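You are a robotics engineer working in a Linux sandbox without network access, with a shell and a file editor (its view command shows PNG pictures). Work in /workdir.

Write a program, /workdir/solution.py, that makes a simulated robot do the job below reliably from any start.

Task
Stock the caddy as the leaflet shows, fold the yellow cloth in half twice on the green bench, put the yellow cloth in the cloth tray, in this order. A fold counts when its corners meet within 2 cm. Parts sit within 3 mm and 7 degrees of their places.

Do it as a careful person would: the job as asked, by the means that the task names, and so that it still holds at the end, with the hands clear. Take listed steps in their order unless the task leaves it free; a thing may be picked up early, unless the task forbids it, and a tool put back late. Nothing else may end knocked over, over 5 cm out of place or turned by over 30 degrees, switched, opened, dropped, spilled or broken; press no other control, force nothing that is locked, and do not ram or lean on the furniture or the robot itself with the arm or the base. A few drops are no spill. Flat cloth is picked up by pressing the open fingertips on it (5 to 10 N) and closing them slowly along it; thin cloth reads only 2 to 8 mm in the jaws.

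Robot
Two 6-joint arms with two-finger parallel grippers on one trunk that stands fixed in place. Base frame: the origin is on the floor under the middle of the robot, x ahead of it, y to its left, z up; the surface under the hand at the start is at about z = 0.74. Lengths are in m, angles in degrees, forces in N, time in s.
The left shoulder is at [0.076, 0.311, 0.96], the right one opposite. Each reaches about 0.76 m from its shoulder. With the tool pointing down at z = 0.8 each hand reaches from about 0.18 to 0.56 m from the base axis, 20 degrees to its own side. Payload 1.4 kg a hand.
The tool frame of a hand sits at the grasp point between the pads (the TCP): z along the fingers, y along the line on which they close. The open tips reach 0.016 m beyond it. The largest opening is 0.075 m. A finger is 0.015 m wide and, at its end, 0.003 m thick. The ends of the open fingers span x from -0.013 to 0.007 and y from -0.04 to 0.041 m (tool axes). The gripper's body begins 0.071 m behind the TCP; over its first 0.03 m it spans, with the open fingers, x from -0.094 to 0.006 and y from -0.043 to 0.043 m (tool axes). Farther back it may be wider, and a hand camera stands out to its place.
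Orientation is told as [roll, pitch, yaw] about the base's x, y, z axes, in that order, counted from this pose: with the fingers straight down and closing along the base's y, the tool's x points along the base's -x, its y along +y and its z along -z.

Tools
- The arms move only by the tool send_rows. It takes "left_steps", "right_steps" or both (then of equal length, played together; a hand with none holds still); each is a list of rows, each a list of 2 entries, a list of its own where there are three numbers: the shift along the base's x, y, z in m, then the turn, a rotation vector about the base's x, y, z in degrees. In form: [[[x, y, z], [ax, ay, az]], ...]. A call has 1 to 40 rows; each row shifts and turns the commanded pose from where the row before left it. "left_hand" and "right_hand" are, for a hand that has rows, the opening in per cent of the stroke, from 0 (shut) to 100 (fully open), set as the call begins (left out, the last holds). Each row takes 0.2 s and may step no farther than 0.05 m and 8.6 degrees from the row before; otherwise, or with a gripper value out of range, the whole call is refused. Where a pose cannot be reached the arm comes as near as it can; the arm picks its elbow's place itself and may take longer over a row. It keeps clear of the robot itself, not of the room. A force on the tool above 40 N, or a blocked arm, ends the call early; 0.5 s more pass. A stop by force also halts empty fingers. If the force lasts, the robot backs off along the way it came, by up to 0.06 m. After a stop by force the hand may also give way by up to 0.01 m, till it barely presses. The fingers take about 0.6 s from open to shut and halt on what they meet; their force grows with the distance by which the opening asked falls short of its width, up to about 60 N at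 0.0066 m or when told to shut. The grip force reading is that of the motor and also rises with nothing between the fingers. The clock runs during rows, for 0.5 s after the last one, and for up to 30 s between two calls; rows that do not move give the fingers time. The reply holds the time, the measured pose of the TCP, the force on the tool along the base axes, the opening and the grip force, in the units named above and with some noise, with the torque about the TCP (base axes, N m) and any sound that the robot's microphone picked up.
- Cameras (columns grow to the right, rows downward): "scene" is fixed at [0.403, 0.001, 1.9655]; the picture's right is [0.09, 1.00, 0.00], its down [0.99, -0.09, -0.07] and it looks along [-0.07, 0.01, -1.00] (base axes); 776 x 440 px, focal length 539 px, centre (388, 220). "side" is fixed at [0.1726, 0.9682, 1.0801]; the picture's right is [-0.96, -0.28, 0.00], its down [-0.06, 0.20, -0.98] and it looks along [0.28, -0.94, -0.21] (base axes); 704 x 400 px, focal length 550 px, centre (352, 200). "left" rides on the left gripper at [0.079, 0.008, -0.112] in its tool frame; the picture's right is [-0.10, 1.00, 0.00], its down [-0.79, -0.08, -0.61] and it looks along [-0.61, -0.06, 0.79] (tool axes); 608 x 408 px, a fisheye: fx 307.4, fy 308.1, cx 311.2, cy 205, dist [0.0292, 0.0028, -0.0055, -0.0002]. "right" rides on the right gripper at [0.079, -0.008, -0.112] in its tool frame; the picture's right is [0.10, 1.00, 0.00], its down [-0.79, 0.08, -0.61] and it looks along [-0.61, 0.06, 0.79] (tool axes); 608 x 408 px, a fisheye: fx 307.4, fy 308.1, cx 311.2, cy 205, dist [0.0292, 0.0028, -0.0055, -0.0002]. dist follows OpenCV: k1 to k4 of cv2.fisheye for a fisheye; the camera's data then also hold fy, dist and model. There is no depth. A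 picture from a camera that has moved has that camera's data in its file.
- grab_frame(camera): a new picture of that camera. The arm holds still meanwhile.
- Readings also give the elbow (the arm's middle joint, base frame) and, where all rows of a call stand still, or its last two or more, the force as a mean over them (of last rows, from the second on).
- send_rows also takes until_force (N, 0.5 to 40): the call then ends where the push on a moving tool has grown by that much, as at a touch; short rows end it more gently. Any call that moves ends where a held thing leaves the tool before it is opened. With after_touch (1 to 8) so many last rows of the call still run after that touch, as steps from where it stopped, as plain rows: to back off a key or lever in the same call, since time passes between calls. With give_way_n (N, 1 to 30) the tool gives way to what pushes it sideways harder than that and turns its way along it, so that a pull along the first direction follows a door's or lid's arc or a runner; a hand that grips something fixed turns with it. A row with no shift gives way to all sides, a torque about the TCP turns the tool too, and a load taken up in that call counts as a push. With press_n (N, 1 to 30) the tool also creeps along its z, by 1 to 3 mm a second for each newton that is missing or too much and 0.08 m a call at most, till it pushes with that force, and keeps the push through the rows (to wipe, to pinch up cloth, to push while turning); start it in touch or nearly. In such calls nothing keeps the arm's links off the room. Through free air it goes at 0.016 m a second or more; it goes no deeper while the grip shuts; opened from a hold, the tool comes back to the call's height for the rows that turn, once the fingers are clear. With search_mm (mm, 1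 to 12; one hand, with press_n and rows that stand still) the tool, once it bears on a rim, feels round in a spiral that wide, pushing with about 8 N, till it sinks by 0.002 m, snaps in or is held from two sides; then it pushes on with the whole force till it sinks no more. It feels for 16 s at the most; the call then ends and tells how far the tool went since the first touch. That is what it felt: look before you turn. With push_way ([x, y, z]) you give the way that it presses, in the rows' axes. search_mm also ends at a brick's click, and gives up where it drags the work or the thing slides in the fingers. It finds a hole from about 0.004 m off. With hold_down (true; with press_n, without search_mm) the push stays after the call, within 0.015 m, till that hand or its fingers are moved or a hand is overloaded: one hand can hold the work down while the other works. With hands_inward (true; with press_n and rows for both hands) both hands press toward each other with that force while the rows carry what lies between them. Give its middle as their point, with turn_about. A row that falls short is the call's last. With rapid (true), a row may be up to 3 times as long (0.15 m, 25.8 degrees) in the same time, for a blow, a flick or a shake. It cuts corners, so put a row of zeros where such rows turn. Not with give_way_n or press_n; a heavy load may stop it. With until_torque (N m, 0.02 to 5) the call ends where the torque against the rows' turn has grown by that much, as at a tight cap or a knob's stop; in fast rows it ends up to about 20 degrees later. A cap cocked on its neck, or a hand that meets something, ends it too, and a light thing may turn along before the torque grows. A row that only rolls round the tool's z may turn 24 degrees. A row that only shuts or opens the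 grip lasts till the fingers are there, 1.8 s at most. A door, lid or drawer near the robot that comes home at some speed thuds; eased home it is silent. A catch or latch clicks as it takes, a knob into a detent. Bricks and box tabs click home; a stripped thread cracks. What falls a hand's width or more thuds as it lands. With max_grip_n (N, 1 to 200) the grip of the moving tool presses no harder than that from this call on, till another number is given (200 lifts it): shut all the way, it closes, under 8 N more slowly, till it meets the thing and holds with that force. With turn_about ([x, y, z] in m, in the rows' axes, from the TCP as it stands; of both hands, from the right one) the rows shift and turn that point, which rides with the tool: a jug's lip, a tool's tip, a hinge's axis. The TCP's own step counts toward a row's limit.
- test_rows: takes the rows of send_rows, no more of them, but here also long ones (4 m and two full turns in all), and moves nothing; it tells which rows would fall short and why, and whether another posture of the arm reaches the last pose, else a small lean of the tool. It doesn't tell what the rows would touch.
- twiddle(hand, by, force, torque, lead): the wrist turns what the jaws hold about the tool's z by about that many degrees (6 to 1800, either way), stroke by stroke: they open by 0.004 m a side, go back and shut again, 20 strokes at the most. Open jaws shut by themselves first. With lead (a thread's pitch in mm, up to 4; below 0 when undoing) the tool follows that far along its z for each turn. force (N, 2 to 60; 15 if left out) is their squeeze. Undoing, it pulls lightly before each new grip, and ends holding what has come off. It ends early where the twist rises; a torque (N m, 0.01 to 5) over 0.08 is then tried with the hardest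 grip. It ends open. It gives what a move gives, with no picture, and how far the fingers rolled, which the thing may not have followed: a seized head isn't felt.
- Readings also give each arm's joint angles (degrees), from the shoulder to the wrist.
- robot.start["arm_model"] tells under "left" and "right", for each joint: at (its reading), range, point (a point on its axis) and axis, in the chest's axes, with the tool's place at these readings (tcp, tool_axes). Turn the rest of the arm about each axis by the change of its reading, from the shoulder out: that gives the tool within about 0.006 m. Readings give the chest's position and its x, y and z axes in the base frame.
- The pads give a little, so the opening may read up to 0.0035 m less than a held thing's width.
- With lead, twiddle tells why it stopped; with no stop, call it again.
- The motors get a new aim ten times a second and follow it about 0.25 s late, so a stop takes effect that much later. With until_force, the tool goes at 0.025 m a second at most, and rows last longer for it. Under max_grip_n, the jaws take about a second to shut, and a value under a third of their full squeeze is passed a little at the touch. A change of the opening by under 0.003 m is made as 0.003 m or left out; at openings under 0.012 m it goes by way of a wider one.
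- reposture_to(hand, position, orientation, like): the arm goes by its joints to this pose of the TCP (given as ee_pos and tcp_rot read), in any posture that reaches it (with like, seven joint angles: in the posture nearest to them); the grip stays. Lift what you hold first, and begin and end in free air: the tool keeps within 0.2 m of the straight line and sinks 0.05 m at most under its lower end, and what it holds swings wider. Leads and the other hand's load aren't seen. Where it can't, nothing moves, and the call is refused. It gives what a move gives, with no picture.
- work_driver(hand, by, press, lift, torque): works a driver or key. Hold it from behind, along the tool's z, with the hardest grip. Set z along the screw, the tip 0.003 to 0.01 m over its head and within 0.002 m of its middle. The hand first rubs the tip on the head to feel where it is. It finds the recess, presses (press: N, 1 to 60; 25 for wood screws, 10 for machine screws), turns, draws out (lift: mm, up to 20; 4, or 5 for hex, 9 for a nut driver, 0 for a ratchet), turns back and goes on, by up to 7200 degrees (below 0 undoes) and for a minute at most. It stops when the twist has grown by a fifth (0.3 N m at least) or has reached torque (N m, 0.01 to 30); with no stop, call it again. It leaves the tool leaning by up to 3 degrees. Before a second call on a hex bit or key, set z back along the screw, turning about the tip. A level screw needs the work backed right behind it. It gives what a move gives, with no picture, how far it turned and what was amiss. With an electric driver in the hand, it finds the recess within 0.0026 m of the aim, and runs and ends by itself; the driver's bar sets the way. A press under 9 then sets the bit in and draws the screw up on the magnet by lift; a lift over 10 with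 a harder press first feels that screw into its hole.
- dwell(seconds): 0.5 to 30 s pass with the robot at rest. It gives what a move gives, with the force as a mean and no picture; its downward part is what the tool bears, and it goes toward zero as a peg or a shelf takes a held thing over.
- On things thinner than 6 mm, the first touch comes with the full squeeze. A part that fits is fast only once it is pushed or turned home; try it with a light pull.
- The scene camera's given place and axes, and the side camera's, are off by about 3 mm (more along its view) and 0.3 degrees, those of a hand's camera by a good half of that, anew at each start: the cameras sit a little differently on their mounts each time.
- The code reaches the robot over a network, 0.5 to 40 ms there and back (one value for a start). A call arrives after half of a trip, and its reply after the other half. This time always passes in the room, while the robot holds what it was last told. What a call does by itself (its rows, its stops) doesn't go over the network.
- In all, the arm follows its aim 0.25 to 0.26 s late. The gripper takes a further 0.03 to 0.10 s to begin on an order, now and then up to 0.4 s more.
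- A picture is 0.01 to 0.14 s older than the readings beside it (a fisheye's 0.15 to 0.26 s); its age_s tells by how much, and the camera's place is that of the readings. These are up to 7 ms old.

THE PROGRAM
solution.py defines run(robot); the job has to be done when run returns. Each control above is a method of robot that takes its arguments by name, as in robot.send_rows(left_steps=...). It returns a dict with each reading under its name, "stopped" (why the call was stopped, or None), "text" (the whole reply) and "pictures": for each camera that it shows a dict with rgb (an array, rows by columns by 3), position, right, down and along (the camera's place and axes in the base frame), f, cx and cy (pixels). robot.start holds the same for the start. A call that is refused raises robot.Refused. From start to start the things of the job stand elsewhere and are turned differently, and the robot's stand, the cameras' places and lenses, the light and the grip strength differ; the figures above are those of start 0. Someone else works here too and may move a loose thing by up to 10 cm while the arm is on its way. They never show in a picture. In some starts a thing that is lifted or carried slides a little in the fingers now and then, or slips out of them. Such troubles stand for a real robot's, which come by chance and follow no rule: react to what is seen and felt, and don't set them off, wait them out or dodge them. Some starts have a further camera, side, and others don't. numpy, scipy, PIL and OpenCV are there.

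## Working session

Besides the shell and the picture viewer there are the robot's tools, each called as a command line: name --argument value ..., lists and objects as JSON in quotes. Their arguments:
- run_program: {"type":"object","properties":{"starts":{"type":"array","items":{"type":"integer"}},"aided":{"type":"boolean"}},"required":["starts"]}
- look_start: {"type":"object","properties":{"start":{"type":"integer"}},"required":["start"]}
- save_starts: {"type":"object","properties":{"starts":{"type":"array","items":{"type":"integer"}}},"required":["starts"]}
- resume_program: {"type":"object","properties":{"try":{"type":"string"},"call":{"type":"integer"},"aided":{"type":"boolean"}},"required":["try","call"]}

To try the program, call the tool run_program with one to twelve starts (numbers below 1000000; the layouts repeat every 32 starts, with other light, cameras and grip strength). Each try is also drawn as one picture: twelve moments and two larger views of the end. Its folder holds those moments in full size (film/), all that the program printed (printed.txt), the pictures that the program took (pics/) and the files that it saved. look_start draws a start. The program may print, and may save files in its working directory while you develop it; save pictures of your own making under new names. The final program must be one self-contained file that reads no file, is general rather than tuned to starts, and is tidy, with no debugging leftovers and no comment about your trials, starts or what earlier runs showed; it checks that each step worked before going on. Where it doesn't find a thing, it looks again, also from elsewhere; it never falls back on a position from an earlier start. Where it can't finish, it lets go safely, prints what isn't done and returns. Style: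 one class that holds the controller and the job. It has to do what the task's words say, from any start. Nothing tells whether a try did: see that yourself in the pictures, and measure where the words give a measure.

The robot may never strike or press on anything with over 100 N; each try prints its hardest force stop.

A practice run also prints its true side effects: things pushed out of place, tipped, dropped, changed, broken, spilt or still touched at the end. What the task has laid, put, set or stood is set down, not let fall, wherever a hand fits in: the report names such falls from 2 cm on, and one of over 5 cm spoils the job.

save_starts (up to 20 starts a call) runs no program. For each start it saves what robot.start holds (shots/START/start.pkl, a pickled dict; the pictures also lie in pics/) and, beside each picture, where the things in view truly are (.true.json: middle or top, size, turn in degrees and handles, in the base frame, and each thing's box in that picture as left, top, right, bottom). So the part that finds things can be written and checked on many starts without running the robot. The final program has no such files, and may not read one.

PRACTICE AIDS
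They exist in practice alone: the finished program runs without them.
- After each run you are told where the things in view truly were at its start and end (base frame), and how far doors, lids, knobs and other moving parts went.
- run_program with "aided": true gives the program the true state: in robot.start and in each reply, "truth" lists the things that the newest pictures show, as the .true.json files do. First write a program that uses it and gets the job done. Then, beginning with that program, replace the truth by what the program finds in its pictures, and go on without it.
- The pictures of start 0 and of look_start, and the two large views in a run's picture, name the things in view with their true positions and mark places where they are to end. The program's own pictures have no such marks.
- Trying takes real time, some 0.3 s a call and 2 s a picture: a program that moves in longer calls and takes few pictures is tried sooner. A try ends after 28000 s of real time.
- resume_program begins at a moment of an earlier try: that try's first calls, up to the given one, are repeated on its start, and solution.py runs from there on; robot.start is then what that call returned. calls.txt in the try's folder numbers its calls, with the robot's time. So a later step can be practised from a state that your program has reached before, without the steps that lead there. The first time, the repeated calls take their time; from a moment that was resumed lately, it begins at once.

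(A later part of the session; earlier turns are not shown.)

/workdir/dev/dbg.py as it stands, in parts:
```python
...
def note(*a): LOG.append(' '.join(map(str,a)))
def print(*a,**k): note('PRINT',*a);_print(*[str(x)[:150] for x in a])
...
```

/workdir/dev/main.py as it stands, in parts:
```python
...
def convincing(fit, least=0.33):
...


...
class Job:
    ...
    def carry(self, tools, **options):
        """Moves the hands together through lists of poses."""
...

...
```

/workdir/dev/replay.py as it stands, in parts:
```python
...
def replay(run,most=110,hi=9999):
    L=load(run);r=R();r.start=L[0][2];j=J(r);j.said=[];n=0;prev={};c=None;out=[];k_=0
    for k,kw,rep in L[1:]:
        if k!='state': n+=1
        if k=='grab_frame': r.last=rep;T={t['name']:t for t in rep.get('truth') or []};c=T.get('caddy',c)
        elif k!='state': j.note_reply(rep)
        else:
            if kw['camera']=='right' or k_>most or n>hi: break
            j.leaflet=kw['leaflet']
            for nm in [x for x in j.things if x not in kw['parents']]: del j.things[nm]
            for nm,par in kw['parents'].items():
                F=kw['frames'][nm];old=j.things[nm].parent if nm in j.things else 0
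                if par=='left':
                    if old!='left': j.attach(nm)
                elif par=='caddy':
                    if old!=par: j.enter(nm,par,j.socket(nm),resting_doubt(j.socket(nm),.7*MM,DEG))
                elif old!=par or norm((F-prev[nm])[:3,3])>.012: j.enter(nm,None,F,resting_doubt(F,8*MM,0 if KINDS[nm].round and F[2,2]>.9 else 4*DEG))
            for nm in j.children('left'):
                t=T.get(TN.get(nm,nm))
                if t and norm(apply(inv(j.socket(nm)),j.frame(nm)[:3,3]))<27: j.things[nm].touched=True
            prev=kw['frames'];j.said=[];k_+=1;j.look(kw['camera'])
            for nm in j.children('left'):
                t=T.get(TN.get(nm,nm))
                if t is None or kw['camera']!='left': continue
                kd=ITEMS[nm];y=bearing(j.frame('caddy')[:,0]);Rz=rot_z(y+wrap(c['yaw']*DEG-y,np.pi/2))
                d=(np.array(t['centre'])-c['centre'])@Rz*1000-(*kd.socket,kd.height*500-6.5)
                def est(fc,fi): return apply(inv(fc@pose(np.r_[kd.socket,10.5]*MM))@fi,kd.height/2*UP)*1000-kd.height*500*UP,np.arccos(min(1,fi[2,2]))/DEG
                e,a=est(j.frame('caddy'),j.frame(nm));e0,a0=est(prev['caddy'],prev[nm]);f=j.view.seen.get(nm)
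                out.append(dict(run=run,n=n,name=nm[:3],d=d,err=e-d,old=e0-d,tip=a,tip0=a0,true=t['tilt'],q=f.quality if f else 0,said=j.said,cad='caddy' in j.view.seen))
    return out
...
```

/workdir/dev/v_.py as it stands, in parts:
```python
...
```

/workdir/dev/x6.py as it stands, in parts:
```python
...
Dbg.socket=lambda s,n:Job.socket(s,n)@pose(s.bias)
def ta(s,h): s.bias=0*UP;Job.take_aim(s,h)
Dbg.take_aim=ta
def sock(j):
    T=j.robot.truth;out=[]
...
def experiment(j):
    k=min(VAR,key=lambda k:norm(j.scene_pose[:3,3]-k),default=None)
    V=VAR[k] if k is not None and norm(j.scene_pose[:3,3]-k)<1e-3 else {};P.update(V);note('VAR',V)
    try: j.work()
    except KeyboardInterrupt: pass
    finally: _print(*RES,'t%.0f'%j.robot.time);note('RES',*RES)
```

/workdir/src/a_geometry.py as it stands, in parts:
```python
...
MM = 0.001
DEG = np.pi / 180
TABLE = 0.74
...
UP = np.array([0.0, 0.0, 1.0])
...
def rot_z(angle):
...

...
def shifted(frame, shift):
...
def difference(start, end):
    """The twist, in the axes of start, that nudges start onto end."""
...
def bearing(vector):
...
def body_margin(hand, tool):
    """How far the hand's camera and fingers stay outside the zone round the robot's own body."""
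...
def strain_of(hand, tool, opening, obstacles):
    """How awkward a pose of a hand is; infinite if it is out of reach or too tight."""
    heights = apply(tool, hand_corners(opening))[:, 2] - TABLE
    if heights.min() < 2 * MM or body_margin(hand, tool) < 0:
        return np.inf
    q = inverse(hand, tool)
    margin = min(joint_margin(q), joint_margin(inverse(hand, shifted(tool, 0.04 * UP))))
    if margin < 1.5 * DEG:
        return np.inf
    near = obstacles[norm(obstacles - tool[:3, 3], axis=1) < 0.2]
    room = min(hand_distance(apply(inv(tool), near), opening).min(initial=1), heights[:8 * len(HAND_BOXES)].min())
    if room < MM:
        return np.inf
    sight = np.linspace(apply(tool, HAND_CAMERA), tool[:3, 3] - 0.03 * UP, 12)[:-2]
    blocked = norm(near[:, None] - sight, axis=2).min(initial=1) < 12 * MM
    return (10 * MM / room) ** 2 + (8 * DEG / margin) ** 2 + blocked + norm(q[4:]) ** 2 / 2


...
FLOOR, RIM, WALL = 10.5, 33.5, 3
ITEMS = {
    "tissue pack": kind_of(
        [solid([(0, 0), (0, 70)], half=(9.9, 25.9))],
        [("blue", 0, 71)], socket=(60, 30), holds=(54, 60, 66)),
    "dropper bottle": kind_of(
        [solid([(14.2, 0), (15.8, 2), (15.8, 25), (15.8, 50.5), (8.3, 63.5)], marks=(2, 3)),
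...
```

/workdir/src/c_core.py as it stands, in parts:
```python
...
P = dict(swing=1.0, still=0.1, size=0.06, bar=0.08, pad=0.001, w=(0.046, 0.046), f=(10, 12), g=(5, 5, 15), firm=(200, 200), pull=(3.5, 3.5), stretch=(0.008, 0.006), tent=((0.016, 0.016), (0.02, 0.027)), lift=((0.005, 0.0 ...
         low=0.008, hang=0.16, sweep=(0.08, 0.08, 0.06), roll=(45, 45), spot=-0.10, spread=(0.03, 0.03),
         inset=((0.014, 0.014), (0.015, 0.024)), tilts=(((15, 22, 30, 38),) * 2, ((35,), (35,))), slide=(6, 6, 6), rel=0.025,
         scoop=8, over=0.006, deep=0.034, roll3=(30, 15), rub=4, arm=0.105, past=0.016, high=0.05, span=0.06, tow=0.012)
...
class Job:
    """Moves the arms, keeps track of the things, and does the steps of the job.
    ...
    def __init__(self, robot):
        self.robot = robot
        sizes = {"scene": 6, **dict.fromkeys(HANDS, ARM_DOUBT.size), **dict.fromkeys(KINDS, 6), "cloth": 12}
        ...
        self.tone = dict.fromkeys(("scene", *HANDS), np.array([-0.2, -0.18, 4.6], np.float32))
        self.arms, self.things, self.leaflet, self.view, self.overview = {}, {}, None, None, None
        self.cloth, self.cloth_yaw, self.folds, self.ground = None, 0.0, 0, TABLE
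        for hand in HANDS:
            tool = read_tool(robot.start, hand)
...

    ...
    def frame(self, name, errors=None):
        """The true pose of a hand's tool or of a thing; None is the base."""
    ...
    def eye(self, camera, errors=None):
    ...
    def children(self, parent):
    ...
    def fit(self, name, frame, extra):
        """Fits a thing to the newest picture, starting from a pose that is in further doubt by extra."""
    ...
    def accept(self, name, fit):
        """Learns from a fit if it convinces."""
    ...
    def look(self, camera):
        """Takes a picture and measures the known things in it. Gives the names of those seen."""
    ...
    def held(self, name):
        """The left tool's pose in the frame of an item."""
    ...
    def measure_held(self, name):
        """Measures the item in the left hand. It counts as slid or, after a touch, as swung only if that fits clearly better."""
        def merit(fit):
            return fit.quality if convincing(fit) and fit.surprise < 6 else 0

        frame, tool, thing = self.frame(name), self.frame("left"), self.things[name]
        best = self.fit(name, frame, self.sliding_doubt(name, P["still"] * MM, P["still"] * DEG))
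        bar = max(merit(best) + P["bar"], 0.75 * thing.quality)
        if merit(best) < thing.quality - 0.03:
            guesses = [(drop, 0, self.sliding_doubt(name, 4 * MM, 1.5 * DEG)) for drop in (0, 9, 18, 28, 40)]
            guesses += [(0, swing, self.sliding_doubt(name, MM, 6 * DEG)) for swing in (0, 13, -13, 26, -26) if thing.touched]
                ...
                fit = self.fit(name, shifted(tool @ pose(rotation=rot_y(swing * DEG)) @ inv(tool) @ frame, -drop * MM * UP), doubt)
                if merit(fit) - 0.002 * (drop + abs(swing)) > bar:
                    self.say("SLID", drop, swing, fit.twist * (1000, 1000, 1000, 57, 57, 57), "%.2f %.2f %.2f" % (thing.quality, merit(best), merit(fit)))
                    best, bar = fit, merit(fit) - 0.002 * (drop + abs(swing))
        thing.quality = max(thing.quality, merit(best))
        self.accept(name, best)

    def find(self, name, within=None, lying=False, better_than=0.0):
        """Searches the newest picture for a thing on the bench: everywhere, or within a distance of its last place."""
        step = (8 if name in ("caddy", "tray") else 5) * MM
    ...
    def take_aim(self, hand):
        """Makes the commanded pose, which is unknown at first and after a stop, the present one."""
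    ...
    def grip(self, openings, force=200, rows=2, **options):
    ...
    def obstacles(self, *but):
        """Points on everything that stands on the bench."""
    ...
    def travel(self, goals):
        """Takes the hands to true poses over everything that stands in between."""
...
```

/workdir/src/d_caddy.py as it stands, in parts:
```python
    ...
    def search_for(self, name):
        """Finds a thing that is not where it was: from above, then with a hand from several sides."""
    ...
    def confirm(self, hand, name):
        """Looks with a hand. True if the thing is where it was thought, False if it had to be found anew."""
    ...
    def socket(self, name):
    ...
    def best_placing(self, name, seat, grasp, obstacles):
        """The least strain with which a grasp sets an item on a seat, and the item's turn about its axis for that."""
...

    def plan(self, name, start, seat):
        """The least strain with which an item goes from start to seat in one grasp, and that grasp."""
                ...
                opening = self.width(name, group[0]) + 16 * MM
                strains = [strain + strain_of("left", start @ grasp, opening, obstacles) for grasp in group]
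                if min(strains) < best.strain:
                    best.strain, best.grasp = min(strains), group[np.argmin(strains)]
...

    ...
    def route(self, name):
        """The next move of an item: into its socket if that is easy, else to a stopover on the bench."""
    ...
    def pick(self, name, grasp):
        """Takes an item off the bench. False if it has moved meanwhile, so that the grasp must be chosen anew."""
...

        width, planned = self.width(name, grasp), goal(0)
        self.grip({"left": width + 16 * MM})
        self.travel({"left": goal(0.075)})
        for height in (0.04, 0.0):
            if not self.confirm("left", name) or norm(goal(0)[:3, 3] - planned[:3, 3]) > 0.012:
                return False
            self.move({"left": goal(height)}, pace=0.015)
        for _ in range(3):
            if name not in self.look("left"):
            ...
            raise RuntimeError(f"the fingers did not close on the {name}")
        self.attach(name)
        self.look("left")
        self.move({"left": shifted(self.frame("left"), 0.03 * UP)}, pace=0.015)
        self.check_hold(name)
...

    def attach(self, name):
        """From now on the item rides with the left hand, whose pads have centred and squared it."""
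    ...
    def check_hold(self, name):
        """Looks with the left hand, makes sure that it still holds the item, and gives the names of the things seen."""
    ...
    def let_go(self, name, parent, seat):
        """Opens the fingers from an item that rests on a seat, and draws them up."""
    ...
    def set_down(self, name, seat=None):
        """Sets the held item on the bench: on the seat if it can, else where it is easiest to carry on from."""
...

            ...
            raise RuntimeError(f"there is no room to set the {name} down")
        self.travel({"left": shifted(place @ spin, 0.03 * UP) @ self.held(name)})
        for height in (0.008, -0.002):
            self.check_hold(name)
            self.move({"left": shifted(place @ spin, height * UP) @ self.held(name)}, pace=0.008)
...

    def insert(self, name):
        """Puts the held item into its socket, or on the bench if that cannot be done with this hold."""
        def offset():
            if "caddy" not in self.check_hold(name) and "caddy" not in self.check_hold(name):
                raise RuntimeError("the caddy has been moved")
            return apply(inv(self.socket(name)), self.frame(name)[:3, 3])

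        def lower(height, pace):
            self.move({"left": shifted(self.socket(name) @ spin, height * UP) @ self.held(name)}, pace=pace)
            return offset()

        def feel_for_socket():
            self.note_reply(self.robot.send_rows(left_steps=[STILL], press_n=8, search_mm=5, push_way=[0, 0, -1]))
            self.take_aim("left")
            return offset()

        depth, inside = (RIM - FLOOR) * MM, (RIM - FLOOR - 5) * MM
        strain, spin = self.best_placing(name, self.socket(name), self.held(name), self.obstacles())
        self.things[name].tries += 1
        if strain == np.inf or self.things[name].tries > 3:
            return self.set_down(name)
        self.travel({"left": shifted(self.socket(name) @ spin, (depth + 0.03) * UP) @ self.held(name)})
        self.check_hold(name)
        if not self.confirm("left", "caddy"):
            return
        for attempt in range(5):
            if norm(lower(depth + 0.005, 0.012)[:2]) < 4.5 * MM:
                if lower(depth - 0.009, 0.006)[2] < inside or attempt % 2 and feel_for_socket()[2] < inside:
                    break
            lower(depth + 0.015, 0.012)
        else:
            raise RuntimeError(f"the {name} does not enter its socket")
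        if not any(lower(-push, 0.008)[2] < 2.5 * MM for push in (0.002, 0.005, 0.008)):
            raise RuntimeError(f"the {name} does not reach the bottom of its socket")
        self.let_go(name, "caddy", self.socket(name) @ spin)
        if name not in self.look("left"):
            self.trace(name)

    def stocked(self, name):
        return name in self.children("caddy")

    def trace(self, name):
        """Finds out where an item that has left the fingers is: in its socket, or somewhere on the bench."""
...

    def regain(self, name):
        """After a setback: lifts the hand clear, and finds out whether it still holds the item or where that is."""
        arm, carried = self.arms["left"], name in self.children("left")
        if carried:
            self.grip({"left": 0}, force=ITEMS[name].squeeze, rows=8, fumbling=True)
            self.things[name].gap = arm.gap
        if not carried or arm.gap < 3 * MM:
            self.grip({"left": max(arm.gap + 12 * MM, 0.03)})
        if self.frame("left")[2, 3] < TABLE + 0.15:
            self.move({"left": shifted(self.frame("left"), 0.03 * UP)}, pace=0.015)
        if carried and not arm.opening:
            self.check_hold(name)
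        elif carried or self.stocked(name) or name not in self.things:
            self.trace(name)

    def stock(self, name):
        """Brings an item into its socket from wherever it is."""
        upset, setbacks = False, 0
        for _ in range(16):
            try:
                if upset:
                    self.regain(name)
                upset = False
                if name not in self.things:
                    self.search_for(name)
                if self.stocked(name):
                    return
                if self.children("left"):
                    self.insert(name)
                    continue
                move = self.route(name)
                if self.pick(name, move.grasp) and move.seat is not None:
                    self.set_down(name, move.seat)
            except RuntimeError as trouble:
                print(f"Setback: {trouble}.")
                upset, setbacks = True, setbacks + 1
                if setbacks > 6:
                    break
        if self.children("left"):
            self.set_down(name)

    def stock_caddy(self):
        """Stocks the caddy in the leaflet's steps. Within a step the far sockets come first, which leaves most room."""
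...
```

```bash
cd /workdir/src; python - <<'E'
s=open('c_core.py').read()
s=s.replace('''        def merit(fit):
            return fit.quality if convincing(fit) and fit.surprise < 6 else 0

''','''        def merit(fit):
            return fit.quality if fit and fit.surprise < 6 else 0

''')
s=s.replace("if merit(fit) - 0.002 * (drop + abs(swing)) > bar:","if convincing(fit) and merit(fit) - 0.002 * (drop + abs(swing)) > bar:")
s=s.replace("        thing.quality = max(thing.quality, merit(best))\n        self.accept(name, best)\n","        self.accept(name, best)\n        if name in self.view.seen:\n            thing.quality = max(thing.quality, best.quality)\n")
s=s.replace("        self.arms, self.things, self.leaflet, self.view, self.overview = {}, {}, None, None, None\n",
"        self.arms, self.things, self.leaflet, self.view, self.overview = {}, {}, None, None, None\n        self.setbacks, self.bad_grasps = dict.fromkeys(ITEMS, 0), []\n")
s=s.replace("STILL = ","# Where an item's foot is aimed, try after try, in mm: along the camera's view and across it.\nAIMS = ((0, 0), (0, 0), (1.5, 0), (-1.5, 0), (0, 1.5), (0, -1.5), (3, 0), (-3, 0))\nSTILL = ")
open('c_core.py','w').write(s)

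s=open('a_geometry.py').read()
s=s.replace("    if heights.min() < 2 * MM or body_margin(hand, tool) < 0:\n","    aloof = body_margin(hand, tool)\n    if heights.min() < 2 * MM or aloof <= 0:\n")
s=s.replace("return (10 * MM / room) ** 2 + (8 * DEG / margin) ** 2 + blocked","return (10 * MM / room) ** 2 + (12 * MM / aloof) ** 2 + (8 * DEG / margin) ** 2 + blocked")
open('a_geometry.py','w').write(s)

s=open('d_caddy.py').read()
s=s.replace('''                strains = [strain + strain_of("left", start @ grasp, opening, obstacles) for grasp in group]
''','''                strains = [strain + strain_of("left", start @ grasp, opening, obstacles) + self.distrust(start @ grasp) for grasp in group]
''')
s=s.replace('''    def plan(self, name, start, seat):''','''    def distrust(self, tool):
        """The strain of a grasp that is like one that has failed."""
        return sum(8 * np.exp(-norm(difference(tool, bad) / ([0.03] * 3 + [30 * DEG] * 3)) ** 2) for bad in self.bad_grasps)

    def plan(self, name, start, seat):''')
s=s.replace('''        self.grip({"left": width + 16 * MM})
        self.travel({"left": goal(0.075)})
''','''        self.grip({"left": width + 16 * MM})
        self.bad_grasps.append(planned)
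        self.travel({"left": goal(0.075)})
''')
s=s.replace('''        self.attach(name)
        self.look("left")
''','''        self.bad_grasps.pop()
        self.attach(name)
        self.look("left")
''')
s=s.replace('''            if not self.confirm("left", name) or norm(goal(0)[:3, 3] - planned[:3, 3]) > 0.012:
                return False
''','''            if not self.confirm("left", name) or norm(goal(0)[:3, 3] - planned[:3, 3]) > 0.012:
                self.bad_grasps.pop()
                return False
''')
s=s.replace('''        self.travel({"left": shifted(place @ spin, 0.03 * UP) @ self.held(name)})
        for height in (0.008, -0.002):
''','''        self.travel({"left": shifted(place @ spin, 0.045 * UP) @ self.held(name)})
        for height in (0.02, 0.006, -0.002):
''')
a=s.index('    def insert(');b=s.index('    def stocked(')
s=s[:a]+'''    def insert(self, name):
        """Puts the held item into its socket, or on the bench if that cannot be done with this hold."""
        def goal(height, aim=(0, 0)):
            aside = rot_z(bearing(self.eye("left")[:, 2]))[:, :2] @ aim * MM
            return shifted(self.socket(name) @ spin, aside + height * UP) @ self.held(name)

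        def lower(*heights, aim=(0, 0)):
            self.carry({"left": [goal(height, aim) for height in heights]}, pace=0.007)
            for _ in range(2):
                self.check_hold(name)
                if "caddy" not in self.view.missed:
                    return self.frame(name)[2, 3] - self.socket(name)[2, 3]
            raise RuntimeError("the caddy has been moved")

        thing, depth = self.things[name], (RIM - FLOOR) * MM
        thing.tries += 1
        for searched in (False, True):
            strain, spin = self.best_placing(name, self.socket(name), self.held(name), self.obstacles())
            if strain == np.inf or thing.tries > 3 or not thing.quality:
                return self.set_down(name)
            self.travel({"left": goal(depth + 0.03)})
            if "caddy" in self.check_hold(name) or searched or self.confirm("left", "caddy"):
                break
        for aim in AIMS:
            lower(depth + 0.016, aim=aim)
            if strain_of("left", goal(0), self.arms["left"].gap, self.obstacles()) == np.inf:
                return
            lower(depth + 0.009, aim=aim)
            lower(depth + 0.004, aim=aim)
            if lower(depth + 0.003, depth + 0.002, depth - 0.009, aim=aim) < depth - 0.0055:
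                break
            thing.touched = True
        else:
            thing.tries += 2
            raise RuntimeError(f"the {name} does not enter its socket")
        if not any(lower(-push) < spare for push, spare in ((0.002, 0.002), (0.005, 0.003), (0.008, 0.008))):
            raise RuntimeError(f"the {name} does not reach the bottom of its socket")
        self.let_go(name, "caddy", self.socket(name) @ spin)
        if name not in self.look("left") and name in self.view.missed:
            self.trace(name)

'''+s[b:]
a=s.index('    def regain(');b=s.index('    def stock_caddy(')
s=s[:a]+'''    def regain(self, name):
        """After a setback: lifts the hand clear, and finds out whether it still holds the item or where that is."""
        arm, carried = self.arms["left"], name in self.children("left")
        if carried:
            self.grip({"left": 0}, force=ITEMS[name].squeeze, rows=8, fumbling=True)
        if not carried or arm.gap < 3 * MM:
            self.grip({"left": max(arm.gap + 12 * MM, 0.03)})
        elif arm.gap < self.things[name].gap - 2.5 * MM:
            vars(self.things[name]).update(gap=arm.gap, squash=np.eye(4), quality=0)
        if self.frame("left")[2, 3] < TABLE + 0.19:
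            self.move({"left": shifted(self.frame("left"), 0.04 * UP)}, pace=0.015)
        if carried and not arm.opening:
            self.check_hold(name)
        elif carried or self.stocked(name) or name not in self.things:
            self.trace(name)

    def stock(self, name):
        """Brings an item into its socket from wherever it is."""
        upset = False
        for _ in range(14):
            try:
                if self.setbacks[name] > 5:
                    break
                if upset:
                    self.regain(name)
                upset = False
                if name not in self.things:
                    self.search_for(name)
                if self.stocked(name):
                    return
                if self.children("left"):
                    self.insert(name)
                    continue
                move = self.route(name)
                if self.pick(name, move.grasp) and move.seat is not None:
                    self.set_down(name, move.seat)
            except RuntimeError as trouble:
                print(f"Setback: {trouble}.")
                upset = True
                self.setbacks[name] += 1 if name in self.things else 3
        if self.children("left"):
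            self.set_down(name)

'''+s[b:]
s=s.replace("if merit(best) < thing.quality - 0.03:","XX")
open('d_caddy.py','w').write(s)
s=open('c_core.py').read()
s=s.replace("        if merit(best) < thing.quality - 0.03:\n","        if merit(best) < (thing.quality - 0.03 if thing.quality else 0.5):\n")
open('c_core.py','w').write(s)

s=open('../dev/replay.py').read()
s=s.replace("j.frame(nm)[:3,3]))<27:","j.frame(nm)[:3,3]))<.027:")
open('../dev/replay.py','w').write(s)
s=open('../dev/x6.py').read()
s=s.replace("P.update(V);note('VAR',V)","P.update(V);note('VAR',V);ITEMS['air blower'].squeeze=P.get('sq',ITEMS['air blower'].squeeze)")
s=s.replace("def ta(s,h): s.bias=0*UP;Job.take_aim(s,h)\nDbg.take_aim=ta\n","")
open('../dev/x6.py','w').write(s)
E
cat > ../dev/mk.py <<'E'
A=dict(only=1,sq=10);B=dict(only=1,sq=17);C=dict(only=1,sq=25)
V={2:dict(A,off=('swa',3,0)),5:B,8:dict(C,off=('air',0,4.5)),10:B,17:dict(C,off=('tis',2.5,1)),19:B,27:C,31:dict(B,off=('air',4.5,0)),3:C,7:dict(A,off=('ins',0,-2.5)),29:B,13:C}
print(V)
E
cd ../dev; python var.py "$(python mk.py)"; cd ../src; ./build.sh dbg.py x6.py v_.py; cd ../dev; cat fake.py | head -60; python fake.py 29 2>&1 | tail -5
```

```text
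# dry run with a fake robot: catches slips of the pen only
import sys,geo,numpy as np
exec(open('../solution.py').read())
class Fake:
    class Refused(Exception): pass
    def __init__(s,i):
        s.start=geo.load(i);s.T={h:read_tool(s.start,h) for h in HANDS};s.g=dict.fromkeys(HANDS,.075);s.t=0
        s.m={h:inv(s.T[h])@camera_pose(s.start['pictures'][h]) for h in HANDS};s.truth=[dict(v,name=k) for k,v in geo.truth(i).items()]
    def reply(s,**k):
        r=dict(stopped=None,text='',time=s.t,truth=s.truth,**k)
        for h in HANDS:
            T=forward(h,inverse(h,s.T[h]));r[h+'_ee_pos']=T[:3,3];r[h+'_tcp_rot']=Rotation.from_matrix(T[:3,:3]@FINGERS_DOWN).as_euler('xyz',degrees=True);r[h+'_finger_gap']=s.g[h];r[h+'_ft_force']=[0,0,0];r[h+'_grip_force']=0
        return r
    def send_rows(s,**k):
        assert set(k)<={'left_steps','right_steps','left_hand','right_hand','max_grip_n','until_force','press_n','search_mm','push_way'},k
        assert len({len(k[h+'_steps']) for h in HANDS if h+'_steps' in k})==1
        for h in HANDS:
            for d,w in k.get(h+'_steps',[]):
                assert norm(d)<=.05 and norm(w)<=8.6,(d,w)
                s.T[h]=pose(s.T[h][:3,3]+d,turn(np.array(w)*DEG)@s.T[h][:3,:3])
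            if h+'_hand' in k: assert 0<=k[h+'_hand']<=100;s.g[h]=max(getattr(s,'least',.004),k[h+'_hand']*.00075)
        s.t+=.5+.2*len(k.get('left_steps') or k['right_steps']);return s.reply()
    def reposture_to(s,hand,position,orientation): s.T[hand]=pose(position,Rotation.from_euler('xyz',orientation,degrees=True).as_matrix()@FINGERS_DOWN);return s.reply()
    def dwell(s,seconds): s.t+=seconds;return s.reply()
    def grab_frame(s,camera):
        p=dict(s.start['pictures'][camera])
        if camera in HANDS:
            E=forward(camera,inverse(camera,s.T[camera]))@s.m[camera];p.update(position=E[:3,3],right=E[:3,0],down=E[:3,1],along=E[:3,2],rgb=p['rgb']*0+60)
        return s.reply(pictures={camera:p})
if __name__=='__main__':
    if 'Dbg' in globals():
        def sv(s):
            s.look_from_above();a,b=((.148,.148),(.148,.072),(.072,.072))[s.folds]
            f=pose((.44,-.03,TABLE),rot_z(s.cloth_yaw)) if s.ground==TABLE else pose(s.frame('tray')[:3,3],rot_z(s.cloth_yaw))
            if s.folds==2 and s.ground==TABLE and hasattr(s,'slid'): f=pose(s.slid[:3,3],rot_z(s.cloth_yaw))
            s.place_cloth(apply(f,[(-a,-b,0),(a,-b,0),(a,b,0),(-a,b,0)]),.01);return s.corners()
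        Dbg.survey_cloth=sv
        def sl(s,p):
            Job.slide_cloth(s,p)
            if s.folds==2: s.slid=p.end
        Dbg.slide_cloth=sl
        room_map=lambda *a:(lambda p:(np.array([.395,.605])-abs(p[...,:2]-(.63,0))).min(-1))
        def lk(s,c):
            if c=='scene' and not s.things: return Job.look(s,c)
            if c=='scene' or s.view is None: s.take_picture(c)
            s.view.seen={n:Bag(quality=.8,edges=.8) for n in s.things}
            if c=='left':
                for n in s.children('left'): s.loosen(n,s.sliding_doubt(n,MM,DEG))
            return set(s.things)
        Dbg.look=lk;Dbg.sight_cloth=lambda s:set()
        def fd(s,n,*a,**k):
            t=s.robot.r.truth;t=[x for x in t if x['name']==TN[n]][0];m=t.get('centre',t.get('top'))
            if n in('caddy','tray') and Job.find(s,n): return True
            s.enter(n,None,pose((m[0],m[1],TABLE),rot_z(t.get('yaw',0)*DEG)),np.eye(6)*1e-6);return True
        Dbg.find=fd
        _pk=Dbg.pick
        def pk(s,n,g): s.robot.r.least=s.width(n,g);return _pk(s,n,g)
        Dbg.pick=pk
        _lg=Dbg.let_go
        def lg(s,*a): s.robot.r.least=.004;return _lg(s,*a)
SOCK tis 275 z-10 t0 dro 240 z-10 t0 air 304 z-10 t0 fin 310 z-10 t0 swa 162 z-10 t0 ins 249 z-10 t0 !it lacks the tissue pack and the dropper bottle and Not done: stock the caddy; it lacks the tissue pack and the  FOLD2 408 LAUNCH 408 TRAY 408 t1859
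```

```bash
cd /workdir/dev; sed -i 's/            if c==.left.:\r\?$/&/; s/for n in s.children(.left.): s.loosen(n,s.sliding_doubt(n,MM,DEG))/for n in s.children("left"): s.loosen(n,s.sliding_doubt(n,MM,DEG));s.things[n].quality=.8/' fake.py; python fake.py 29 2>&1 | tail -3 | cut -c1-300; grep -E "FAILED|Error|Trace" /tmp/log.txt | head -5
```

```text
SOCK tis 275 z-10 t0 dro 240 z-10 t0 air 304 z-10 t0 fin 310 z-10 t0 swa 162 z-10 t0 ins 249 z-10 t0 t179
```

run_program --starts '[2,5,8,10,17,19,27,31,3,7,29,13]' --aided true

```text
start 2: the program ran to its end; ended at 268 s after 219 calls; force stops 0; side effects: none; picture: runs/039_start2/film.png
truly, at the start (base frame, m): caddy middle [0.548, 0.305, 0.757], turned -89.0 degrees; blue tissue pack middle [0.617, 0.46, 0.775], turned 7.0 degrees; red air blower middle [0.368, 0.268, 0.797], turned -15.0 degrees; dropper bottle middle [0.439, 0.423, 0.787], turned 166.0 degrees; purple inspection torch middle [0.349, 0.333, 0.775], turned 126.0 degrees; swab tube middle [0.441, 0.327, 0.779], turned 150.0 degrees; finger cot jar middle [0.318, 0.428, 0.77], turned 28.0 degrees; yellow cloth middle [0.444, 0.034, 0.742], its own corners [[0.302, 0.188, 0.741], [0.291, -0.108, 0.741], [0.587, -0.103, 0.741], [0.597, 0.163, 0.741]], 94% lying open; green bench top [0.63, 0.05, 0.74], turned 90.0 degrees; cloth tray top [0.417, -0.247, 0.744], turned 113.0 degrees; cloth tray middle [0.417, -0.247, 0.751], turned -67.0 degrees
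truly, at the end (base frame, m): caddy middle [0.548, 0.305, 0.757], turned -89.0 degrees; blue tissue pack middle [0.579, 0.245, 0.786], turned -90.0 degrees; red air blower middle [0.577, 0.37, 0.808], turned 16.0 degrees; dropper bottle middle [0.578, 0.304, 0.798], turned 138.0 degrees; purple inspection torch middle [0.512, 0.368, 0.786], turned 117.0 degrees; swab tube middle [0.513, 0.303, 0.79], turned 143.0 degrees; finger cot jar middle [0.516, 0.244, 0.781], turned -41.0 degrees; yellow cloth middle [0.444, 0.034, 0.742], its own corners [[0.302, 0.188, 0.741], [0.291, -0.108, 0.741], [0.587, -0.103, 0.741], [0.597, 0.163, 0.741]], 94% lying open; green bench top [0.63, 0.05, 0.74], turned 90.0 degrees; cloth tray top [0.417, -0.247, 0.744], turned 113.0 degrees; cloth tray middle [0.417, -0.247, 0.751], turned -67.0 degrees
!the finger cot jar is not between the fingers. SOCK ok t268

start 5: the program ran to its end; ended at 415 s after 367 calls; force stops 0; side effects: none; picture: runs/039_start5/film.png
truly, at the start (base frame, m): caddy middle [0.607, 0.167, 0.757], turned 38.0 degrees; blue tissue pack middle [0.38, 0.29, 0.775], turned 171.0 degrees; red air blower middle [0.424, 0.122, 0.797], turned -13.0 degrees; dropper bottle middle [0.349, 0.055, 0.787], turned -2.0 degrees; purple inspection torch middle [0.395, 0.201, 0.775], turned 65.0 degrees; swab tube middle [0.53, 0.014, 0.779], turned -175.0 degrees; finger cot jar middle [0.417, 0.363, 0.77], turned 143.0 degrees; yellow cloth middle [0.563, -0.16, 0.742], its own corners [[0.416, -0.012, 0.741], [0.416, -0.307, 0.741], [0.711, -0.292, 0.741], [0.712, -0.026, 0.741]], 94% lying open; green bench top [0.68, -0.15, 0.74], turned 90.0 degrees; cloth tray top [0.562,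 -0.51, 0.744], turned 111.0 degrees
truly, at the end (base frame, m): caddy middle [0.607, 0.167, 0.757], turned 38.0 degrees; blue tissue pack middle [0.636, 0.228, 0.786], turned 37.0 degrees; red air blower middle [0.536, 0.151, 0.808], turned -15.0 degrees; dropper bottle middle [0.589, 0.191, 0.798], turned 37.0 degrees; purple inspection torch middle [0.576, 0.1, 0.786], turned 113.0 degrees; swab tube middle [0.628, 0.14, 0.79], turned -171.0 degrees; finger cot jar middle [0.676, 0.178, 0.781], turned 92.0 degrees; yellow cloth middle [0.563, -0.16, 0.742], its own corners [[0.416, -0.012, 0.741], [0.416, -0.307, 0.741], [0.711, -0.292, 0.741], [0.712, -0.026, 0.741]], 94% lying open; green bench top [0.68, -0.15, 0.74], turned 90.0 degrees; cloth tray top [0.562, -0.51, 0.744], turned 111.0 degrees; cloth tray middle [0.562, -0.51, 0.751], turned -69.0 degrees
!the tissue pack is not between the fingers. !the tissue pack does not enter its socket. SOCK ok t415

start 8: the program ran to its end; ended at 662 s after 447 calls; force stops 0; side effects: none; picture: runs/039_start8/film.png
truly, at the start (base frame, m): caddy middle [0.455, 0.276, 0.757], turned 70.0 degrees; blue tissue pack middle [0.415, 0.441, 0.775], turned -5.0 degrees; red air blower middle [0.292, 0.154, 0.797], turned -24.0 degrees; dropper bottle middle [0.242, 0.404, 0.787], turned -74.0 degrees; purple inspection torch middle [0.251, 0.333, 0.775], turned 140.0 degrees; swab tube middle [0.225, 0.268, 0.779], turned -17.0 degrees; finger cot jar middle [0.218, 0.076, 0.77], turned -155.0 degrees; yellow cloth middle [0.395, -0.133, 0.742], its own corners [[0.248, 0.016, 0.741], [0.247, -0.28, 0.741], [0.542, -0.266, 0.741], [0.544, 0.001, 0.741]], 95% lying open; green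 bench top [0.58, -0.1, 0.74], turned 90.0 degrees; cloth tray top [0.405, -0.456, 0.744], turned 105.0 degrees; cloth tray middle [0.405, -0.456, 0.751], turned -75.0 degrees
truly, at the end (base frame, m): caddy middle [0.455, 0.276, 0.757], turned 70.0 degrees; blue tissue pack middle [0.447, 0.342, 0.786], turned -110.0 degrees; red air blower middle [0.404, 0.226, 0.808], turned 17.0 degrees; dropper bottle middle [0.428, 0.286, 0.798], turned -164.0 degrees; purple inspection torch middle [0.447, 0.206, 0.787], turned 61.0 degrees; swab tube middle [0.487, 0.265, 0.79], turned 63.0 degrees; finger cot jar middle [0.507, 0.321, 0.781], turned -55.0 degrees; yellow cloth middle [0.41, -0.453, 0.748], its own corners [[0.457, -0.364, 0.747], [0.457, -0.365, 0.749], [0.458, -0.369, 0.75], [0.452, -0.363, 0.745]], 26% lying open; green bench top [0.58, -0.1, 0.74], turned 90.0 degrees; cloth tray top [0.405, -0.456, 0.744], turned 105.0 degrees; cloth tray middle [0.405, -0.456, 0.751], turned -75.0 degrees
!the inspection torch is nowhere to be seen. !the inspection torch is nowhere to be seen. SOCK ins 18 z-2 t20 !it lacks the inspection torch. Not done: stock the caddy; it lacks the inspection torch. FOLD2 8 LAUNCH 8 TRAY 9 t662

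start 10: the program ran to its end; ended at 571 s after 294 calls; force stops 0; side effects: none; picture: runs/039_start10/film.png
truly, at the start (base frame, m): caddy middle [0.67, 0.238, 0.757], turned 75.0 degrees; blue tissue pack middle [0.498, 0.405, 0.775], turned -140.0 degrees; red air blower middle [0.507, 0.227, 0.797], turned 137.0 degrees; dropper bottle middle [0.409, 0.38, 0.787], turned 135.0 degrees; purple inspection torch middle [0.526, 0.155, 0.775], turned -29.0 degrees; swab tube middle [0.462, 0.164, 0.779], turned -123.0 degrees; finger cot jar middle [0.405, 0.234, 0.77], turned 8.0 degrees; yellow cloth middle [0.601, -0.083, 0.742], its own corners [[0.459, 0.07, 0.741], [0.449, -0.226, 0.741], [0.744, -0.221, 0.741], [0.754, 0.046, 0.741]], 94% lying open; green bench top [0.73, -0.05, 0.74], turned 90.0 degrees; cloth tray top [0.573, -0.418, 0.744], turned 97.0 degrees
truly, at the end (base frame, m): caddy middle [0.67, 0.238, 0.757], turned 75.0 degrees; blue tissue pack middle [0.657, 0.303, 0.786], turned -106.0 degrees; red air blower middle [0.624, 0.182, 0.808], turned 131.0 degrees; dropper bottle middle [0.642, 0.247, 0.798], turned 108.0 degrees; purple inspection torch middle [0.685, 0.167, 0.786], turned -25.0 degrees; swab tube middle [0.462, 0.164, 0.779], turned -123.0 degrees; finger cot jar middle [0.719, 0.288, 0.781], turned 13.0 degrees; yellow cloth middle [0.566, -0.419, 0.748], its own corners [[0.581, -0.318, 0.747], [0.595, -0.322, 0.749], [0.586, -0.326, 0.75], [0.576, -0.319, 0.745]], 28% lying open; green bench top [0.73, -0.05, 0.74], turned 90.0 degrees; cloth tray top [0.573, -0.418, 0.744], turned 97.0 degrees; cloth tray middle [0.573, -0.418, 0.751], turned -83.0 degrees
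!there is no way to take hold of the swab tube. !there is no way to take hold of the swab tube. !there is no way to take hold of the swab tube. !there is no way to take hold of the swab tube. !there is no way to take hold of the swab tube. !there is no way to take hold of the swab tube. SOCK swa 250 z-10 t0 !it lacks the swab tube. Not done: stock the caddy; it lacks the swab tube. FOLD2 14 LAUNCH 13 TRAY 19 !it is not wholly inside. Not done: put the cloth in its tray; it is not wholly inside t571

start 17: the program ran to its end; ended at 279 s after 241 calls; force stops 0; side effects: none; picture: runs/039_start17/film.png
truly, at the start (base frame, m): caddy middle [0.53, 0.139, 0.757], turned -10.0 degrees; blue tissue pack middle [0.29, 0.123, 0.775], turned -154.0 degrees; red air blower middle [0.327, 0.199, 0.797], turned -38.0 degrees; dropper bottle middle [0.348, 0.101, 0.787], turned -104.0 degrees; purple inspection torch middle [0.36, 0.414, 0.775], turned -158.0 degrees; swab tube middle [0.427, 0.301, 0.779], turned 116.0 degrees; finger cot jar middle [0.415, 0.452, 0.77], turned -90.0 degrees; yellow cloth middle [0.446, -0.147, 0.744], its own corners [[0.294, -0.004, 0.741], [0.312, -0.3, 0.743], [0.597, -0.263, 0.766], [0.59, -0.007, 0.741]], 91% lying open; green bench top [0.63, -0.1, 0.74], turned 90.0 degrees; cloth tray top [0.473, -0.38, 0.744], turned 95.0 degrees
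truly, at the end (base frame, m): caddy middle [0.53, 0.139, 0.757], turned -10.0 degrees; blue tissue pack middle [0.595, 0.159, 0.786], turned 170.0 degrees; red air blower middle [0.471, 0.181, 0.808], turned -18.0 degrees; dropper bottle middle [0.535, 0.168, 0.798], turned -74.0 degrees; purple inspection torch middle [0.459, 0.117, 0.786], turned 173.0 degrees; swab tube middle [0.525, 0.106, 0.79], turned 107.0 degrees; finger cot jar middle [0.584, 0.096, 0.781], turned -169.0 degrees; yellow cloth middle [0.446, -0.147, 0.744], its own corners [[0.294, -0.004, 0.741], [0.312, -0.3, 0.743], [0.597, -0.263, 0.766], [0.59, -0.007, 0.741]], 91% lying open; green bench top [0.63, -0.1, 0.74], turned 90.0 degrees; cloth tray top [0.473, -0.38, 0.744], turned 95.0 degrees; caddy leaflet middle [0.829, 0.072, 0.873], turned -97.0 degrees; cloth tray middle [0.473, -0.38, 0.751], turned -85.0 degrees
SOCK ok t279

start 19: the program ran to its end; ended at 276 s after 238 calls; force stops 0; side effects: none; picture: runs/039_start19/film.png
truly, at the start (base frame, m): caddy middle [0.698, 0.357, 0.757], turned -88.0 degrees; blue tissue pack middle [0.523, 0.41, 0.775], turned -113.0 degrees; red air blower middle [0.421, 0.367, 0.797], turned 42.0 degrees; dropper bottle middle [0.451, 0.275, 0.787], turned -1.0 degrees; purple inspection torch middle [0.411, 0.49, 0.775], turned 164.0 degrees; swab tube middle [0.499, 0.317, 0.779], turned 59.0 degrees; finger cot jar middle [0.585, 0.281, 0.77], turned 53.0 degrees; yellow cloth middle [0.593, 0.027, 0.742], its own corners [[0.424, 0.15, 0.741], [0.471, -0.142, 0.741], [0.76, -0.081, 0.741], [0.718, 0.183, 0.741]], 95% lying open; green bench top [0.73, 0.05, 0.74], turned 90.0 degrees; cloth tray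 top [0.532, -0.316, 0.744], turned 75.0 degrees
truly, at the end (base frame, m): caddy middle [0.698, 0.357, 0.757], turned -88.0 degrees; blue tissue pack middle [0.732, 0.297, 0.786], turned -88.0 degrees; red air blower middle [0.725, 0.423, 0.808], turned 39.0 degrees; dropper bottle middle [0.728, 0.357, 0.798], turned -9.0 degrees; purple inspection torch middle [0.661, 0.42, 0.786], turned 146.0 degrees; swab tube middle [0.664, 0.355, 0.79], turned 63.0 degrees; finger cot jar middle [0.667, 0.296, 0.781], turned 67.0 degrees; yellow cloth middle [0.593, 0.027, 0.742], its own corners [[0.424, 0.15, 0.741], [0.471, -0.142, 0.741], [0.76, -0.081, 0.741], [0.718, 0.183, 0.741]], 95% lying open; green bench top [0.73, 0.05, 0.74], turned 90.0 degrees; cloth tray top [0.532, -0.316, 0.744], turned 75.0 degrees; cloth tray middle [0.532, -0.316, 0.751], turned -105.0 degrees
!the caddy has been moved. SOCK ok t276

start 27: the program ran to its end; ended at 252 s after 220 calls; force stops 0; side effects: none; picture: runs/039_start27/film.png
truly, at the start (base frame, m): caddy middle [0.515, 0.069, 0.757], turned 174.0 degrees; blue tissue pack middle [0.299, 0.177, 0.775], turned 112.0 degrees; red air blower middle [0.275, 0.237, 0.797], turned -85.0 degrees; dropper bottle middle [0.322, 0.362, 0.787], turned 124.0 degrees; purple inspection torch middle [0.392, 0.198, 0.775], turned -83.0 degrees; swab tube middle [0.342, 0.073, 0.779], turned 166.0 degrees; finger cot jar middle [0.28, 0.097, 0.77], turned 79.0 degrees; yellow cloth middle [0.41, -0.15, 0.742], its own corners [[0.263, -0.001, 0.741], [0.262, -0.297, 0.741], [0.557, -0.282, 0.741], [0.559, -0.016, 0.741]], 96% lying open; green bench top [0.58, -0.15, 0.74], turned 90.0 degrees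; cloth tray top [0.423, -0.488, 0.744], turned 123.0 degrees; cloth tray middle [0.423, -0.488, 0.751], turned -57.0 degrees
truly, at the end (base frame, m): caddy middle [0.515, 0.069, 0.757], turned 174.0 degrees; blue tissue pack middle [0.452, 0.046, 0.786], turned 174.0 degrees; red air blower middle [0.577, 0.033, 0.808], turned -34.0 degrees; dropper bottle middle [0.512, 0.039, 0.798], turned 81.0 degrees; purple inspection torch middle [0.583, 0.096, 0.786], turned -89.0 degrees; swab tube middle [0.517, 0.104, 0.79], turned -180.0 degrees; finger cot jar middle [0.458, 0.109, 0.781], turned 53.0 degrees; yellow cloth middle [0.41, -0.15, 0.742], its own corners [[0.263, -0.001, 0.741], [0.262, -0.297, 0.741], [0.557, -0.282, 0.741], [0.559, -0.016, 0.741]], 96% lying open; green bench top [0.58, -0.15, 0.74], turned 90.0 degrees; cloth tray top [0.423, -0.488, 0.744], turned 123.0 degrees; cloth tray middle [0.423, -0.488, 0.751], turned -57.0 degrees; red grating case middle [0.35, 0.81, 0.749], turned -98.0 degrees
SOCK ok t252

start 31: the program ran to its end; ended at 279 s after 242 calls; force stops 0; side effects: none; picture: runs/039_start31/film.png
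truly, at the start (base frame, m): caddy middle [0.521, 0.476, 0.757], turned 111.0 degrees; blue tissue pack middle [0.294, 0.239, 0.775], turned 3.0 degrees; red air blower middle [0.241, 0.328, 0.797], turned 160.0 degrees; dropper bottle middle [0.38, 0.423, 0.787], turned 126.0 degrees; purple inspection torch middle [0.445, 0.293, 0.775], turned -56.0 degrees; swab tube middle [0.469, 0.209, 0.779], turned -134.0 degrees; finger cot jar middle [0.247, 0.451, 0.77], turned -68.0 degrees; yellow cloth middle [0.388, 0.057, 0.742], its own corners [[0.224, 0.185, 0.741], [0.261, -0.108, 0.741], [0.551, -0.055, 0.741], [0.513, 0.207, 0.741]], 94% lying open; green bench top [0.58, 0.05, 0.74], turned 90.0 degrees; cloth tray top [0.358, -0.251, 0.744], turned 117.0 degrees; cloth tray middle [0.358, -0.251, 0.751], turned -63.0 degrees
truly, at the end (base frame, m): caddy middle [0.521, 0.476, 0.757], turned 111.0 degrees; blue tissue pack middle [0.472, 0.52, 0.786], turned 112.0 degrees; red air blower middle [0.516, 0.405, 0.808], turned 102.0 degrees; dropper bottle middle [0.492, 0.465, 0.798], turned 137.0 degrees; purple inspection torch middle [0.576, 0.427, 0.786], turned -64.0 degrees; swab tube middle [0.552, 0.489, 0.79], turned -123.0 degrees; finger cot jar middle [0.53, 0.544, 0.781], turned -158.0 degrees; yellow cloth middle [0.388, 0.057, 0.742], its own corners [[0.224, 0.185, 0.741], [0.261, -0.108, 0.741], [0.551, -0.055, 0.741], [0.515, 0.207, 0.741]], 94% lying open; green bench top [0.58, 0.05, 0.74], turned 90.0 degrees; cloth tray top [0.358, -0.251, 0.744], turned 117.0 degrees; cloth tray middle [0.358, -0.251, 0.751], turned -63.0 degrees
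SOCK ok t279

start 3: the program ran to its end; ended at 200 s after 166 calls; force stops 0; side effects: none; picture: runs/039_start3/film.png
truly, at the start (base frame, m): caddy middle [0.551, 0.327, 0.757], turned 92.0 degrees; blue tissue pack middle [0.369, 0.578, 0.775], turned -3.0 degrees; red air blower middle [0.496, 0.544, 0.797], turned -48.0 degrees; dropper bottle middle [0.377, 0.332, 0.787], turned 12.0 degrees; purple inspection torch middle [0.445, 0.308, 0.775], turned 104.0 degrees; swab tube middle [0.417, 0.39, 0.779], turned 87.0 degrees; finger cot jar middle [0.325, 0.434, 0.77], turned 38.0 degrees; yellow cloth middle [0.471, 0.031, 0.742], its own corners [[0.326, 0.181, 0.741], [0.321, -0.115, 0.741], [0.617, -0.104, 0.741], [0.622, 0.163, 0.741]], 95% lying open; green bench top [0.68, 0.05, 0.74], turned 90.0 degrees; cloth tray top [0.537, -0.242, 0.744], turned 102.0 degrees; cloth tray middle [0.537, -0.242, 0.751], turned -78.0 degrees
truly, at the end (base frame, m): caddy middle [0.551, 0.327, 0.757], turned 92.0 degrees; blue tissue pack middle [0.518, 0.386, 0.786], turned -89.0 degrees; red air blower middle [0.522, 0.262, 0.808], turned -86.0 degrees; dropper bottle middle [0.52, 0.327, 0.798], turned 43.0 degrees; purple inspection torch middle [0.586, 0.264, 0.786], turned 76.0 degrees; swab tube middle [0.585, 0.329, 0.79], turned 98.0 degrees; finger cot jar middle [0.584, 0.389, 0.781], turned 30.0 degrees; yellow cloth middle [0.471, 0.031, 0.742], its own corners [[0.326, 0.181, 0.741], [0.321, -0.115, 0.741], [0.617, -0.104, 0.741], [0.622, 0.163, 0.741]], 95% lying open; green bench top [0.68, 0.05, 0.74], turned 90.0 degrees; cloth tray top [0.537, -0.242, 0.744], turned 102.0 degrees
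SOCK ok t200

start 7: the program ran to its end; ended at 960 s after 750 calls; force stops 0; side effects: none; picture: runs/039_start7/film.png
truly, at the start (base frame, m): caddy middle [0.574, 0.314, 0.757], turned 98.0 degrees; blue tissue pack middle [0.458, 0.481, 0.775], turned 38.0 degrees; red air blower middle [0.371, 0.548, 0.797], turned 51.0 degrees; dropper bottle middle [0.38, 0.383, 0.787], turned 57.0 degrees; purple inspection torch middle [0.302, 0.396, 0.775], turned -173.0 degrees; swab tube middle [0.286, 0.45, 0.779], turned 27.0 degrees; finger cot jar middle [0.385, 0.454, 0.77], turned -137.0 degrees; yellow cloth middle [0.488, 0.025, 0.742], its own corners [[0.329, 0.161, 0.741], [0.353, -0.134, 0.741], [0.646, -0.095, 0.741], [0.625, 0.171, 0.741]], 95% lying open; green bench top [0.63, 0.05, 0.74], turned 90.0 degrees; cloth tray top [0.421, -0.315, 0.744], turned 101.0 degrees; cloth tray middle [0.421, -0.315, 0.751], turned -79.0 degrees
truly, at the end (base frame, m): caddy middle [0.574, 0.314, 0.757], turned 98.0 degrees; blue tissue pack middle [0.535, 0.368, 0.786], turned 97.0 degrees; red air blower middle [0.552, 0.246, 0.808], turned 8.0 degrees; dropper bottle middle [0.544, 0.31, 0.798], turned 45.0 degrees; purple inspection torch middle [0.586, 0.265, 0.774], turned 81.0 degrees; swab tube middle [0.607, 0.318, 0.79], turned -45.0 degrees; finger cot jar middle [0.599, 0.377, 0.781], turned 171.0 degrees; yellow cloth middle [0.412, -0.317, 0.748], its own corners [[0.464, -0.231, 0.747], [0.463, -0.229, 0.749], [0.458, -0.23, 0.75], [0.459, -0.232, 0.745]], 26% lying open; green bench top [0.63, 0.05, 0.74], turned 90.0 degrees; cloth tray top [0.42, -0.316, 0.744], turned 101.0 degrees; cloth tray middle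 [0.42, -0.316, 0.751], turned -79.0 degrees
!the tissue pack does not enter its socket. !the tissue pack does not enter its socket. !the inspection torch is nowhere to be seen. !the inspection torch is nowhere to be seen. !the finger cot jar does not enter its socket. SOCK ins 33 z-6 t63 !it lacks the inspection torch. Not done: stock the caddy; it lacks the inspection torch. FOLD2 10 LAUNCH 11 TRAY 6 t960

start 29: the program ran to its end; ended at 226 s after 204 calls; force stops 0; side effects: none; picture: runs/039_start29/film.png
truly, at the start (base frame, m): caddy middle [0.534, 0.373, 0.757], turned -53.0 degrees; blue tissue pack middle [0.345, 0.459, 0.775], turned 62.0 degrees; red air blower middle [0.509, 0.14, 0.797], turned 52.0 degrees; dropper bottle middle [0.343, 0.284, 0.787], turned 119.0 degrees; purple inspection torch middle [0.33, 0.197, 0.775], turned -144.0 degrees; swab tube middle [0.423, 0.214, 0.779], turned 150.0 degrees; finger cot jar middle [0.249, 0.204, 0.77], turned 116.0 degrees; yellow cloth middle [0.425, -0.063, 0.742], its own corners [[0.256, 0.06, 0.741], [0.303, -0.232, 0.741], [0.592, -0.171, 0.741], [0.551, 0.093, 0.741]], 95% lying open; green bench top [0.63, -0.05, 0.74], turned 90.0 degrees; cloth tray top [0.536, -0.376, 0.744], turned 111.0 degrees; red grating case middle [0.4, 0.91, 0.749], turned -98.0 degrees
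truly, at the end (base frame, m): caddy middle [0.534, 0.373, 0.757], turned -53.0 degrees; blue tissue pack middle [0.594, 0.342, 0.786], turned 125.0 degrees; red air blower middle [0.519, 0.443, 0.808], turned 89.0 degrees; dropper bottle middle [0.558, 0.39, 0.798], turned 136.0 degrees; purple inspection torch middle [0.468, 0.405, 0.786], turned -85.0 degrees; swab tube middle [0.507, 0.352, 0.79], turned -174.0 degrees; finger cot jar middle [0.543, 0.305, 0.781], turned -138.0 degrees; yellow cloth middle [0.425, -0.063, 0.742], its own corners [[0.256, 0.06, 0.741], [0.303, -0.232, 0.741], [0.592, -0.171, 0.741], [0.551, 0.093, 0.741]], 95% lying open; green bench top [0.63, -0.05, 0.74], turned 90.0 degrees; cloth tray top [0.536, -0.376, 0.744], turned 111.0 degrees; cloth tray middle [0.536, -0.376, 0.751], turned -69.0 degrees
SOCK ok t226

start 13: the program ran to its end; ended at 304 s after 276 calls; force stops 0; side effects: none; picture: runs/039_start13/film.png
truly, at the start (base frame, m): caddy middle [0.528, 0.235, 0.757], turned -67.0 degrees; blue tissue pack middle [0.283, 0.237, 0.775], turned 116.0 degrees; red air blower middle [0.359, 0.18, 0.797], turned -145.0 degrees; dropper bottle middle [0.426, 0.061, 0.787], turned -177.0 degrees; purple inspection torch middle [0.368, 0.246, 0.775], turned 26.0 degrees; swab tube middle [0.36, 0.072, 0.779], turned 149.0 degrees; finger cot jar middle [0.223, -0.042, 0.77], turned 82.0 degrees; yellow cloth middle [0.441, -0.143, 0.742], its own corners [[0.293, 0.005, 0.741], [0.294, -0.291, 0.741], [0.589, -0.275, 0.741], [0.589, -0.008, 0.741]], 96% lying open; green bench top [0.58, -0.15, 0.74], turned 90.0 degrees; cloth tray top [0.372, -0.493, 0.744], turned 74.0 degrees; cloth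 tray middle [0.372, -0.493, 0.751], turned -106.0 degrees
truly, at the end (base frame, m): caddy middle [0.528, 0.235, 0.757], turned -67.0 degrees; blue tissue pack middle [0.578, 0.191, 0.786], turned 113.0 degrees; red air blower middle [0.53, 0.307, 0.808], turned -92.0 degrees; dropper bottle middle [0.554, 0.247, 0.798], turned -154.0 degrees; purple inspection torch middle [0.47, 0.282, 0.786], turned 39.0 degrees; swab tube middle [0.496, 0.221, 0.79], turned -158.0 degrees; finger cot jar middle [0.519, 0.166, 0.781], turned -177.0 degrees; yellow cloth middle [0.441, -0.143, 0.742], its own corners [[0.293, 0.005, 0.741], [0.294, -0.291, 0.741], [0.589, -0.275, 0.741], [0.589, -0.008, 0.741]], 96% lying open; green bench top [0.58, -0.15, 0.74], turned 90.0 degrees; cloth tray top [0.372, -0.493, 0.744], turned 74.0 degrees; cloth tray middle [0.372, -0.493, 0.751], turned -106.0 degrees; red grating case middle [0.35, 0.81, 0.749], turned -98.0 degrees
!the air blower does not reach the bottom of its soc !the air blower does not reach the bottom of its soc !the air blower does not reach the bottom of its soc SOCK ok t304
```

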